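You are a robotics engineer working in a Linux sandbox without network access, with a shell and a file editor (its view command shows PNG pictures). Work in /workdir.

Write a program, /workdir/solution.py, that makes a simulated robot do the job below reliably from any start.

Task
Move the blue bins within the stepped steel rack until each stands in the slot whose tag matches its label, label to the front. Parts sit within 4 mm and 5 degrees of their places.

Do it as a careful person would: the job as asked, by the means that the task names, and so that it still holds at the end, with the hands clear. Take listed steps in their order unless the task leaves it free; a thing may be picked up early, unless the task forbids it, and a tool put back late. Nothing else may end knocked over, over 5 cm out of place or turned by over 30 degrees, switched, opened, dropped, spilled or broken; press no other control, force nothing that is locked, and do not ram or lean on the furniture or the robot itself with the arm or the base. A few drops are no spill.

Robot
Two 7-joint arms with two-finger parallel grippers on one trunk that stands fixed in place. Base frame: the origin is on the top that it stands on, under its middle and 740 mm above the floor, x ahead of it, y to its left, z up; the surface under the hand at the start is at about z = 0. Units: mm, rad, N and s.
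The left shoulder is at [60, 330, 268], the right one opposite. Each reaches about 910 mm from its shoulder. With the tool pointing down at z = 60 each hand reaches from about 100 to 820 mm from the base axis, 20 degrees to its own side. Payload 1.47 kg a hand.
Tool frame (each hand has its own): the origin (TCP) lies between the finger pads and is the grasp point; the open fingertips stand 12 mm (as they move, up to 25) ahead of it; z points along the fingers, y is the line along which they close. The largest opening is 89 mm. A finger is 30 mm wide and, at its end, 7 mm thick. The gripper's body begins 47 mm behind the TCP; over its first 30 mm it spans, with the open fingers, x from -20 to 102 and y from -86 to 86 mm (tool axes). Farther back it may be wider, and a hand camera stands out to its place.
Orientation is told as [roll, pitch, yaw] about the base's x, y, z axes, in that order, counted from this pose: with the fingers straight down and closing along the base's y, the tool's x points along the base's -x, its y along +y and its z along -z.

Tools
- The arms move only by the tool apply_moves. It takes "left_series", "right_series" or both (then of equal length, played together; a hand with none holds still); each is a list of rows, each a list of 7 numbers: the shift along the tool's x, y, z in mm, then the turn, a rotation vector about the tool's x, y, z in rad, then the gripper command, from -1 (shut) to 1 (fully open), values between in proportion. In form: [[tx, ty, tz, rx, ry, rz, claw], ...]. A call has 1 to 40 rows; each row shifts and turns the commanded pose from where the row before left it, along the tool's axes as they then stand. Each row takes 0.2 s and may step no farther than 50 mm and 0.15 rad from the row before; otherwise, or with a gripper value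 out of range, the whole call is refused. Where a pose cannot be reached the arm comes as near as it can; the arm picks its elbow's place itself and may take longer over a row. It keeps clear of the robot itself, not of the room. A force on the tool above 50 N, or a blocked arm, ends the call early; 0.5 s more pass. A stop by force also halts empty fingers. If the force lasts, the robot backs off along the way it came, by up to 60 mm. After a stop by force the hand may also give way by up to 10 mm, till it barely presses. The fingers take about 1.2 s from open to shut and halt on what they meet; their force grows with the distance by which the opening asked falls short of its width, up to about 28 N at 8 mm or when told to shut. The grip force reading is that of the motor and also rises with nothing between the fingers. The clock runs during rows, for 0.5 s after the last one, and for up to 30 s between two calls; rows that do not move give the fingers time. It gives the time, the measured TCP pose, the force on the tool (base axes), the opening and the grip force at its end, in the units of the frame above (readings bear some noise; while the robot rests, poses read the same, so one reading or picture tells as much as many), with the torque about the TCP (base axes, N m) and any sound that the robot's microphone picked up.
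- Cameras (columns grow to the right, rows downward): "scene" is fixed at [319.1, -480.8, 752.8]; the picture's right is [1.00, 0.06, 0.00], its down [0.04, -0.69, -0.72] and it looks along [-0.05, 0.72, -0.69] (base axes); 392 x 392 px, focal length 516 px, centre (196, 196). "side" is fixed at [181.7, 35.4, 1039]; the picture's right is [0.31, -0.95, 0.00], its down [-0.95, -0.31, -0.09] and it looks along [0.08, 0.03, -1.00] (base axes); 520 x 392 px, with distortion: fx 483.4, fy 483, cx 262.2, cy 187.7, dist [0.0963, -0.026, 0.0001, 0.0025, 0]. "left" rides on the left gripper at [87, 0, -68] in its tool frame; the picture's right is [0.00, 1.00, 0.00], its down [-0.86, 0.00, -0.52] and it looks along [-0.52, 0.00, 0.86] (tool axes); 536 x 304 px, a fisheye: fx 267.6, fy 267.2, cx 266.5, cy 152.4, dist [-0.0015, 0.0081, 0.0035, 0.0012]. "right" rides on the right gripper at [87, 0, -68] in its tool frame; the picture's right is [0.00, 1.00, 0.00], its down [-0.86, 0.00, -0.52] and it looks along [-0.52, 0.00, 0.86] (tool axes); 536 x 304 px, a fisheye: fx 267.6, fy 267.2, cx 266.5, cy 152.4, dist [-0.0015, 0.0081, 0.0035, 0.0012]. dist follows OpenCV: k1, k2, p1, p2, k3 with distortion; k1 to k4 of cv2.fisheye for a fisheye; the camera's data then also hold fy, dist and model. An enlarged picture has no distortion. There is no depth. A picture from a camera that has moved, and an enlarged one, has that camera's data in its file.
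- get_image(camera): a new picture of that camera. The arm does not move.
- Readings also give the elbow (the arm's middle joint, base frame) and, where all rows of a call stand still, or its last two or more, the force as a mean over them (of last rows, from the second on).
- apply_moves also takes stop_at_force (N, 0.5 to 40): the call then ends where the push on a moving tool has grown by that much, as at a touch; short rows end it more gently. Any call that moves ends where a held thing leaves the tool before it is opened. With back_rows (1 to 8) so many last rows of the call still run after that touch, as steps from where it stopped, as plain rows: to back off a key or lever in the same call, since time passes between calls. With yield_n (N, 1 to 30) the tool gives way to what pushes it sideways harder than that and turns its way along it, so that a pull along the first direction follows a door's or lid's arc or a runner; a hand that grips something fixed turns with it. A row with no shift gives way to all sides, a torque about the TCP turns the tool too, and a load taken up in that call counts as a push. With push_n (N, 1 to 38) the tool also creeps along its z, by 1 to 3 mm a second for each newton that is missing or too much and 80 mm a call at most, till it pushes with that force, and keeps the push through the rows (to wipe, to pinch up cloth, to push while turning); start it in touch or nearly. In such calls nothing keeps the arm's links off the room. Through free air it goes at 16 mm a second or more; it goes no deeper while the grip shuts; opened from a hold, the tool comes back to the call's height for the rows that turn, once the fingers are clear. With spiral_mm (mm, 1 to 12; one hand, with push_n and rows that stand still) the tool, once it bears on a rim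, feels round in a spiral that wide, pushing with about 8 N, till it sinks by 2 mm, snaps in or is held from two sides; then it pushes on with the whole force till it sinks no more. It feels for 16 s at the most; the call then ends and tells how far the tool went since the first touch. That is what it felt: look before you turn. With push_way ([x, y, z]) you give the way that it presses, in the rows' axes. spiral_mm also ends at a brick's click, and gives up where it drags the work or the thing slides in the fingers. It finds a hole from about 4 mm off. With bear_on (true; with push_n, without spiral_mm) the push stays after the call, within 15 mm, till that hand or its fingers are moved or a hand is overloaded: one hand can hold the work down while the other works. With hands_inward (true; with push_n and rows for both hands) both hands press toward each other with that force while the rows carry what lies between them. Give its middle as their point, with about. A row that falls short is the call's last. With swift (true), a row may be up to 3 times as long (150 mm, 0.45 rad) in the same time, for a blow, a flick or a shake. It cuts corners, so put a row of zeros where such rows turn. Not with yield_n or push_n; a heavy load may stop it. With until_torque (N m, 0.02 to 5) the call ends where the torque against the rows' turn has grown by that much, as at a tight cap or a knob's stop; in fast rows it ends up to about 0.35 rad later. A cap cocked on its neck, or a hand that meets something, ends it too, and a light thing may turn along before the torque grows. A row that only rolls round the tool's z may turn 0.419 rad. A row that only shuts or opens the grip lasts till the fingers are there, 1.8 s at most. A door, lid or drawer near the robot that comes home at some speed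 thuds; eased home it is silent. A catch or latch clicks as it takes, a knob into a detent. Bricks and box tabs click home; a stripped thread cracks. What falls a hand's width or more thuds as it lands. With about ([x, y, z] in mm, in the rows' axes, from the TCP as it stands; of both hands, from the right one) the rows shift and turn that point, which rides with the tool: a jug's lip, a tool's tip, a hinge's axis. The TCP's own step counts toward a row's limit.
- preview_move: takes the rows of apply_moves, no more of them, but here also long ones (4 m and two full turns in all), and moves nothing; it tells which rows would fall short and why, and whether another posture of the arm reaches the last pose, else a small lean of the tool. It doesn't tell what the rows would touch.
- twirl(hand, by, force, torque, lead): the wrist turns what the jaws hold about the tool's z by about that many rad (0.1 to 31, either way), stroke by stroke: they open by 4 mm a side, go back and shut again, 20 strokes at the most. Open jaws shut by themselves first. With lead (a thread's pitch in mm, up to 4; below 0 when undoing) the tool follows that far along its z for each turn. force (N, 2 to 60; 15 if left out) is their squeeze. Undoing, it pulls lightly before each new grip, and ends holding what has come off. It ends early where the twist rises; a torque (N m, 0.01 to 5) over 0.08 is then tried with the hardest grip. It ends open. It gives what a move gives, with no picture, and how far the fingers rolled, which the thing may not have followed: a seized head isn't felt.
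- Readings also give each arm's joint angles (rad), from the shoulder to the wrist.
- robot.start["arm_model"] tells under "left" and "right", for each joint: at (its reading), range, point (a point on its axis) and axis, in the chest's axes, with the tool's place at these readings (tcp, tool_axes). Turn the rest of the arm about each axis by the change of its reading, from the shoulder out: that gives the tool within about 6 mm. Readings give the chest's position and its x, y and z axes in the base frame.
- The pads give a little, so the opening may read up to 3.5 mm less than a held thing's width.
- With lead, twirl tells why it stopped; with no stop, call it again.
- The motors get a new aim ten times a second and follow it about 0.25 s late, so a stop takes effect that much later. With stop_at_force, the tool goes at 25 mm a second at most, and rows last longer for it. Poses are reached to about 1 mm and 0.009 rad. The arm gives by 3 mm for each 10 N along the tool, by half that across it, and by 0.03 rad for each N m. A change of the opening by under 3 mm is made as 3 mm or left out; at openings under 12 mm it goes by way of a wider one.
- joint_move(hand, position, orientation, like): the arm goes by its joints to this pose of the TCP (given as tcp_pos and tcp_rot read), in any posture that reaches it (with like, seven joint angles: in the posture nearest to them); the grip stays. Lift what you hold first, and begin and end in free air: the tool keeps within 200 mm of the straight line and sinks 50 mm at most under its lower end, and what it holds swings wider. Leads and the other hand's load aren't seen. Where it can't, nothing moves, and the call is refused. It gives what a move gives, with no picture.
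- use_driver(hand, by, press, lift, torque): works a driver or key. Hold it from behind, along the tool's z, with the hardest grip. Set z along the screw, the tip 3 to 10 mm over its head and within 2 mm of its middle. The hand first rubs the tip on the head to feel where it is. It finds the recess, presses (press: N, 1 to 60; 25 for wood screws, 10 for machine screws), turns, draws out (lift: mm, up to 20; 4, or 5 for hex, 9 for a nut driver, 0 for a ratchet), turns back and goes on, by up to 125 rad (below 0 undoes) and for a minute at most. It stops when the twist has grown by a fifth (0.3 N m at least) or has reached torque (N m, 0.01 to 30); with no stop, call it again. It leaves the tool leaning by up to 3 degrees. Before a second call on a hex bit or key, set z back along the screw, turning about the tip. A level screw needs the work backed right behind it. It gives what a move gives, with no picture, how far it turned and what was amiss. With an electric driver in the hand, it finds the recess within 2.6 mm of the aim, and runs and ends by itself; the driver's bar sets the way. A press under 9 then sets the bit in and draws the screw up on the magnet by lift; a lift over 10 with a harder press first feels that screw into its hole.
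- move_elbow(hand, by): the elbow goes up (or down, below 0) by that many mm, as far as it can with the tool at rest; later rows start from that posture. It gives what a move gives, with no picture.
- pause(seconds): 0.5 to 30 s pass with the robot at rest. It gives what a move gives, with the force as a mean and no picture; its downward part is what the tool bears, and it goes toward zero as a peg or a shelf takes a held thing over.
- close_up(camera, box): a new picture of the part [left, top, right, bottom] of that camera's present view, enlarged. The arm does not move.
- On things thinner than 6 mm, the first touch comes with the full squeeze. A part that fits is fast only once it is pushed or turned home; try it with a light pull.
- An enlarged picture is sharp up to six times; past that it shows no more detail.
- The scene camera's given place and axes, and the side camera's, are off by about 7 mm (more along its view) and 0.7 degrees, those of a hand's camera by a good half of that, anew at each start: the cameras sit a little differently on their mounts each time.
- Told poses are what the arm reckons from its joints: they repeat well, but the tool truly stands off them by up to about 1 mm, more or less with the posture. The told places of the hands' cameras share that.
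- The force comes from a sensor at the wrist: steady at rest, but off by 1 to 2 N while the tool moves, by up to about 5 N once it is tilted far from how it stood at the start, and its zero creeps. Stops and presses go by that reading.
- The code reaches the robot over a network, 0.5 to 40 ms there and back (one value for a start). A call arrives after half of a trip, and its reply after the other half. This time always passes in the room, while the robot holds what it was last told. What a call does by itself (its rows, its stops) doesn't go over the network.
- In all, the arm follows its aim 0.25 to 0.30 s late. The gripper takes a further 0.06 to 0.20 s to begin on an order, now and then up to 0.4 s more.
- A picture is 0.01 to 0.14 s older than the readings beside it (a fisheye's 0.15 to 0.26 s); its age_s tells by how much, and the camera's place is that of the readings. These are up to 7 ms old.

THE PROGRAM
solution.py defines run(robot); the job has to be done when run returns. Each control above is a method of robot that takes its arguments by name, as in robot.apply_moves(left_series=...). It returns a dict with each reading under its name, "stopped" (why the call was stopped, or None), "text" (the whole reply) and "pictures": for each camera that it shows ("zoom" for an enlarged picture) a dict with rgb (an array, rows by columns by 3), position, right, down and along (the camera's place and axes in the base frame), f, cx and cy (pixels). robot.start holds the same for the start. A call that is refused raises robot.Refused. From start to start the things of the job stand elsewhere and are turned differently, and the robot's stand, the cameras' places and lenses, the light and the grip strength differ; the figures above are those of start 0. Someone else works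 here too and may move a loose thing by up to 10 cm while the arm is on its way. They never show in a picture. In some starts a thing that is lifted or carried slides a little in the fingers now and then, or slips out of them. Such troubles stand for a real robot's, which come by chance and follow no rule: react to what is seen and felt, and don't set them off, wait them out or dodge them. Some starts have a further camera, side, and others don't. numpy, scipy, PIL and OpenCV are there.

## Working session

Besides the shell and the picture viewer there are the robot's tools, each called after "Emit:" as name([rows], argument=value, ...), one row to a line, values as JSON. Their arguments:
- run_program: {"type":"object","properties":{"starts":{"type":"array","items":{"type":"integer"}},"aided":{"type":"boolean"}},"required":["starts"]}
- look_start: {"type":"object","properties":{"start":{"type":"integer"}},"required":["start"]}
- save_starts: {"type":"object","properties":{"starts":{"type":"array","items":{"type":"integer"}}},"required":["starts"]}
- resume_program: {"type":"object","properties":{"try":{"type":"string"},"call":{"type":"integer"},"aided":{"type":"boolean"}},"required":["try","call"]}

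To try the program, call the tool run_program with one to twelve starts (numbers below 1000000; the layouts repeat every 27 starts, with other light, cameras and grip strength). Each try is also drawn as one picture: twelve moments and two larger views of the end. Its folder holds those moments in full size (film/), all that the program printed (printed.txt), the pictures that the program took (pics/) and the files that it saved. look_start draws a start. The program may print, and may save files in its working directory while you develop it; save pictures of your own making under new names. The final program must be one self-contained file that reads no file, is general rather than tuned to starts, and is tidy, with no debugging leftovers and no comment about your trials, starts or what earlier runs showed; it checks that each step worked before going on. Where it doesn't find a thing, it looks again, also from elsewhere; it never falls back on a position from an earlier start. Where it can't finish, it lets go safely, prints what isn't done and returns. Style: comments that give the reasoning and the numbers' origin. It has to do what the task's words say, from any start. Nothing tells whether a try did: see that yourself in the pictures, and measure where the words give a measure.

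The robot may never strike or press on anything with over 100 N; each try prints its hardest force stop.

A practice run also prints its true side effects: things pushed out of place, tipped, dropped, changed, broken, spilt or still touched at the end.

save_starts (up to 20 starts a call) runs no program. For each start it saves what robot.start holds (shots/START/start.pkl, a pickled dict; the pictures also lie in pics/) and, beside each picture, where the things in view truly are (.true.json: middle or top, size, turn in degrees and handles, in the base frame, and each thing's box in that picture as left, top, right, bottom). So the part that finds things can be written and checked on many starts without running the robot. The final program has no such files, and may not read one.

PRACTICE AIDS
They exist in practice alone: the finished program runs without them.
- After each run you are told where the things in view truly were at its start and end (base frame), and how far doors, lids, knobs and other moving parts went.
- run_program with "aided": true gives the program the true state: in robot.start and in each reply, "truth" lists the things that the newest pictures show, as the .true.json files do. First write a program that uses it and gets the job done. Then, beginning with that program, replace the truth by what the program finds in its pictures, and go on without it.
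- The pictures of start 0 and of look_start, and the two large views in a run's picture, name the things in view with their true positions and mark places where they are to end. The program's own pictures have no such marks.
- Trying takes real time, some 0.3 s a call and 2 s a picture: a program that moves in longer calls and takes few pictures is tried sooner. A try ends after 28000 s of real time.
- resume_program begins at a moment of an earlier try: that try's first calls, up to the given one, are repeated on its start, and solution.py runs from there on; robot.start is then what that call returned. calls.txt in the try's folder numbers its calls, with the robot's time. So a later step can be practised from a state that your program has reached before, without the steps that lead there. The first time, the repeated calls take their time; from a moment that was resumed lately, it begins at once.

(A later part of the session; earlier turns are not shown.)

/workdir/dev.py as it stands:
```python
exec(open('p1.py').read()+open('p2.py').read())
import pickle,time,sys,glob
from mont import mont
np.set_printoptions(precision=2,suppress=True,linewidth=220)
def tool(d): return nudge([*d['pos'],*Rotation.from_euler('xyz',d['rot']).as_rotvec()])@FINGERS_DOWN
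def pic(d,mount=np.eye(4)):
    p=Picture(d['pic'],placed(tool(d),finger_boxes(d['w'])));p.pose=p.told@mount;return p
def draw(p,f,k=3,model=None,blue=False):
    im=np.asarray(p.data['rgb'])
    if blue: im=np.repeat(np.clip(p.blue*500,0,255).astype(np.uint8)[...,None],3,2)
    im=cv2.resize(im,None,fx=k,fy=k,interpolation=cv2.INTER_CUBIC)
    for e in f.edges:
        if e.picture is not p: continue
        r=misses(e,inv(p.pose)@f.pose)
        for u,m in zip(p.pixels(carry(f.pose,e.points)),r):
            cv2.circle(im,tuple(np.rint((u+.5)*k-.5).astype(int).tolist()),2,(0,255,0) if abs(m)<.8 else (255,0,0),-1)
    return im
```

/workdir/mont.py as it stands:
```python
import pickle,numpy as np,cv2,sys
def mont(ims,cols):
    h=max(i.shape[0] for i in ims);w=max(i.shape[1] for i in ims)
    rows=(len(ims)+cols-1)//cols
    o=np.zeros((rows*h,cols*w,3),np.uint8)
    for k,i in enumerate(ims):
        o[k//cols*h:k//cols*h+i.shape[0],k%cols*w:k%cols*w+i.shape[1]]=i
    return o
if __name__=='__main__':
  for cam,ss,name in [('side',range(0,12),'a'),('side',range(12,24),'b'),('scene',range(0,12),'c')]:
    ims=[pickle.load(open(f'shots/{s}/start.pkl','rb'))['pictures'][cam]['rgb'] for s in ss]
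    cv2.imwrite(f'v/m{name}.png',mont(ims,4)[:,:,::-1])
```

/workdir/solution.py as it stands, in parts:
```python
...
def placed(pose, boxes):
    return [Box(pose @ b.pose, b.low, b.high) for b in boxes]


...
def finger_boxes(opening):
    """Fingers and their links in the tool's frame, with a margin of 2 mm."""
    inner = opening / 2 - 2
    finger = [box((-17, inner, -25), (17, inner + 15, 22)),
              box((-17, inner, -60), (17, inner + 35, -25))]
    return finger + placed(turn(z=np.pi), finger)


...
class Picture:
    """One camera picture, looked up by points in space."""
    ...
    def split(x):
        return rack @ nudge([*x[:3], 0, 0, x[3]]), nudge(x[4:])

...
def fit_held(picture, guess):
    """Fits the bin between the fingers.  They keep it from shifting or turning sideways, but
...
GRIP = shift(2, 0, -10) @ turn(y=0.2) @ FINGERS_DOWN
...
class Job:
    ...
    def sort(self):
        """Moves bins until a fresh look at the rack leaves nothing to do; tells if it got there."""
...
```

```bash
cd /workdir && cmp solution.py runs/019_start810022/solution.py && cmp solution.py runs/018_start1013/solution.py && echo same; grep -nE "open\(|pickle|truth|import os|print\(" solution.py; cat > t15.py <<'E'
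from dev import *
import json
from multiprocessing import Pool
D=pickle.load(open('runs/013_start300/D.pkl','rb'));C=inv(Picture(D[0]['pic']).told)@tool(D[0])
def one(r):
    Z=[]
    for f in sorted(glob.glob(r+'/pics/*_left.png')):
        d=json.load(open(f[:-3]+'json'));d['rgb']=cv2.imread(f)[...,::-1]
        T=Picture(d).told@C;z=T[2,3]
        base=75 if T[0,3]<300 else 158
        if abs(z-base-90)>4: continue
        p=Picture(d,placed(T,finger_boxes(57.6)));h=fit_held(p,T@inv(GRIP))
        if h.quality>.4: Z.append((GRIP@inv(T)@h.pose)[2,3])
    Z=np.array(Z);return r.split('start')[1],len(Z),round(float(np.sort(Z)[-2]-Z.min()))
cv2.setNumThreads(0)
with Pool(2) as p: print(p.map(one,sorted(glob.glob('runs/01[89]_*'))))
E
python t15.py
```

```text
same
1105:                print(f"Looking again: {reason}")
1121:        print(f"Not done: {slot} does not hold its bin.")
1123:        print("Not done: too many setbacks; the rack has had no final check.")
1125:        print("Done: every numbered slot holds its bin.")
[('1013', 8, 1), ('123457', 8, 1), ('13331', 8, 1), ('2741', 8, 3), ('27644', 8, 7), ('314159', 8, 5), ('40961', 8, 1), ('5507', 8, 1), ('577215', 8, 7), ('65003', 8, 1), ('8192', 8, 6), ('999983', 8, 1), ('270006', 8, 9), ('270010', 8, 8), ('405009', 8, 1), ('405013', 8, 17), ('54000', 8, 1), ('54001', 8, 1), ('675012', 8, 1), ('675016', 8, 11), ('810015', 8, 6), ('810022', 8, 1), ('81003', 7, 2), ('81004', 8, 1)]
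```

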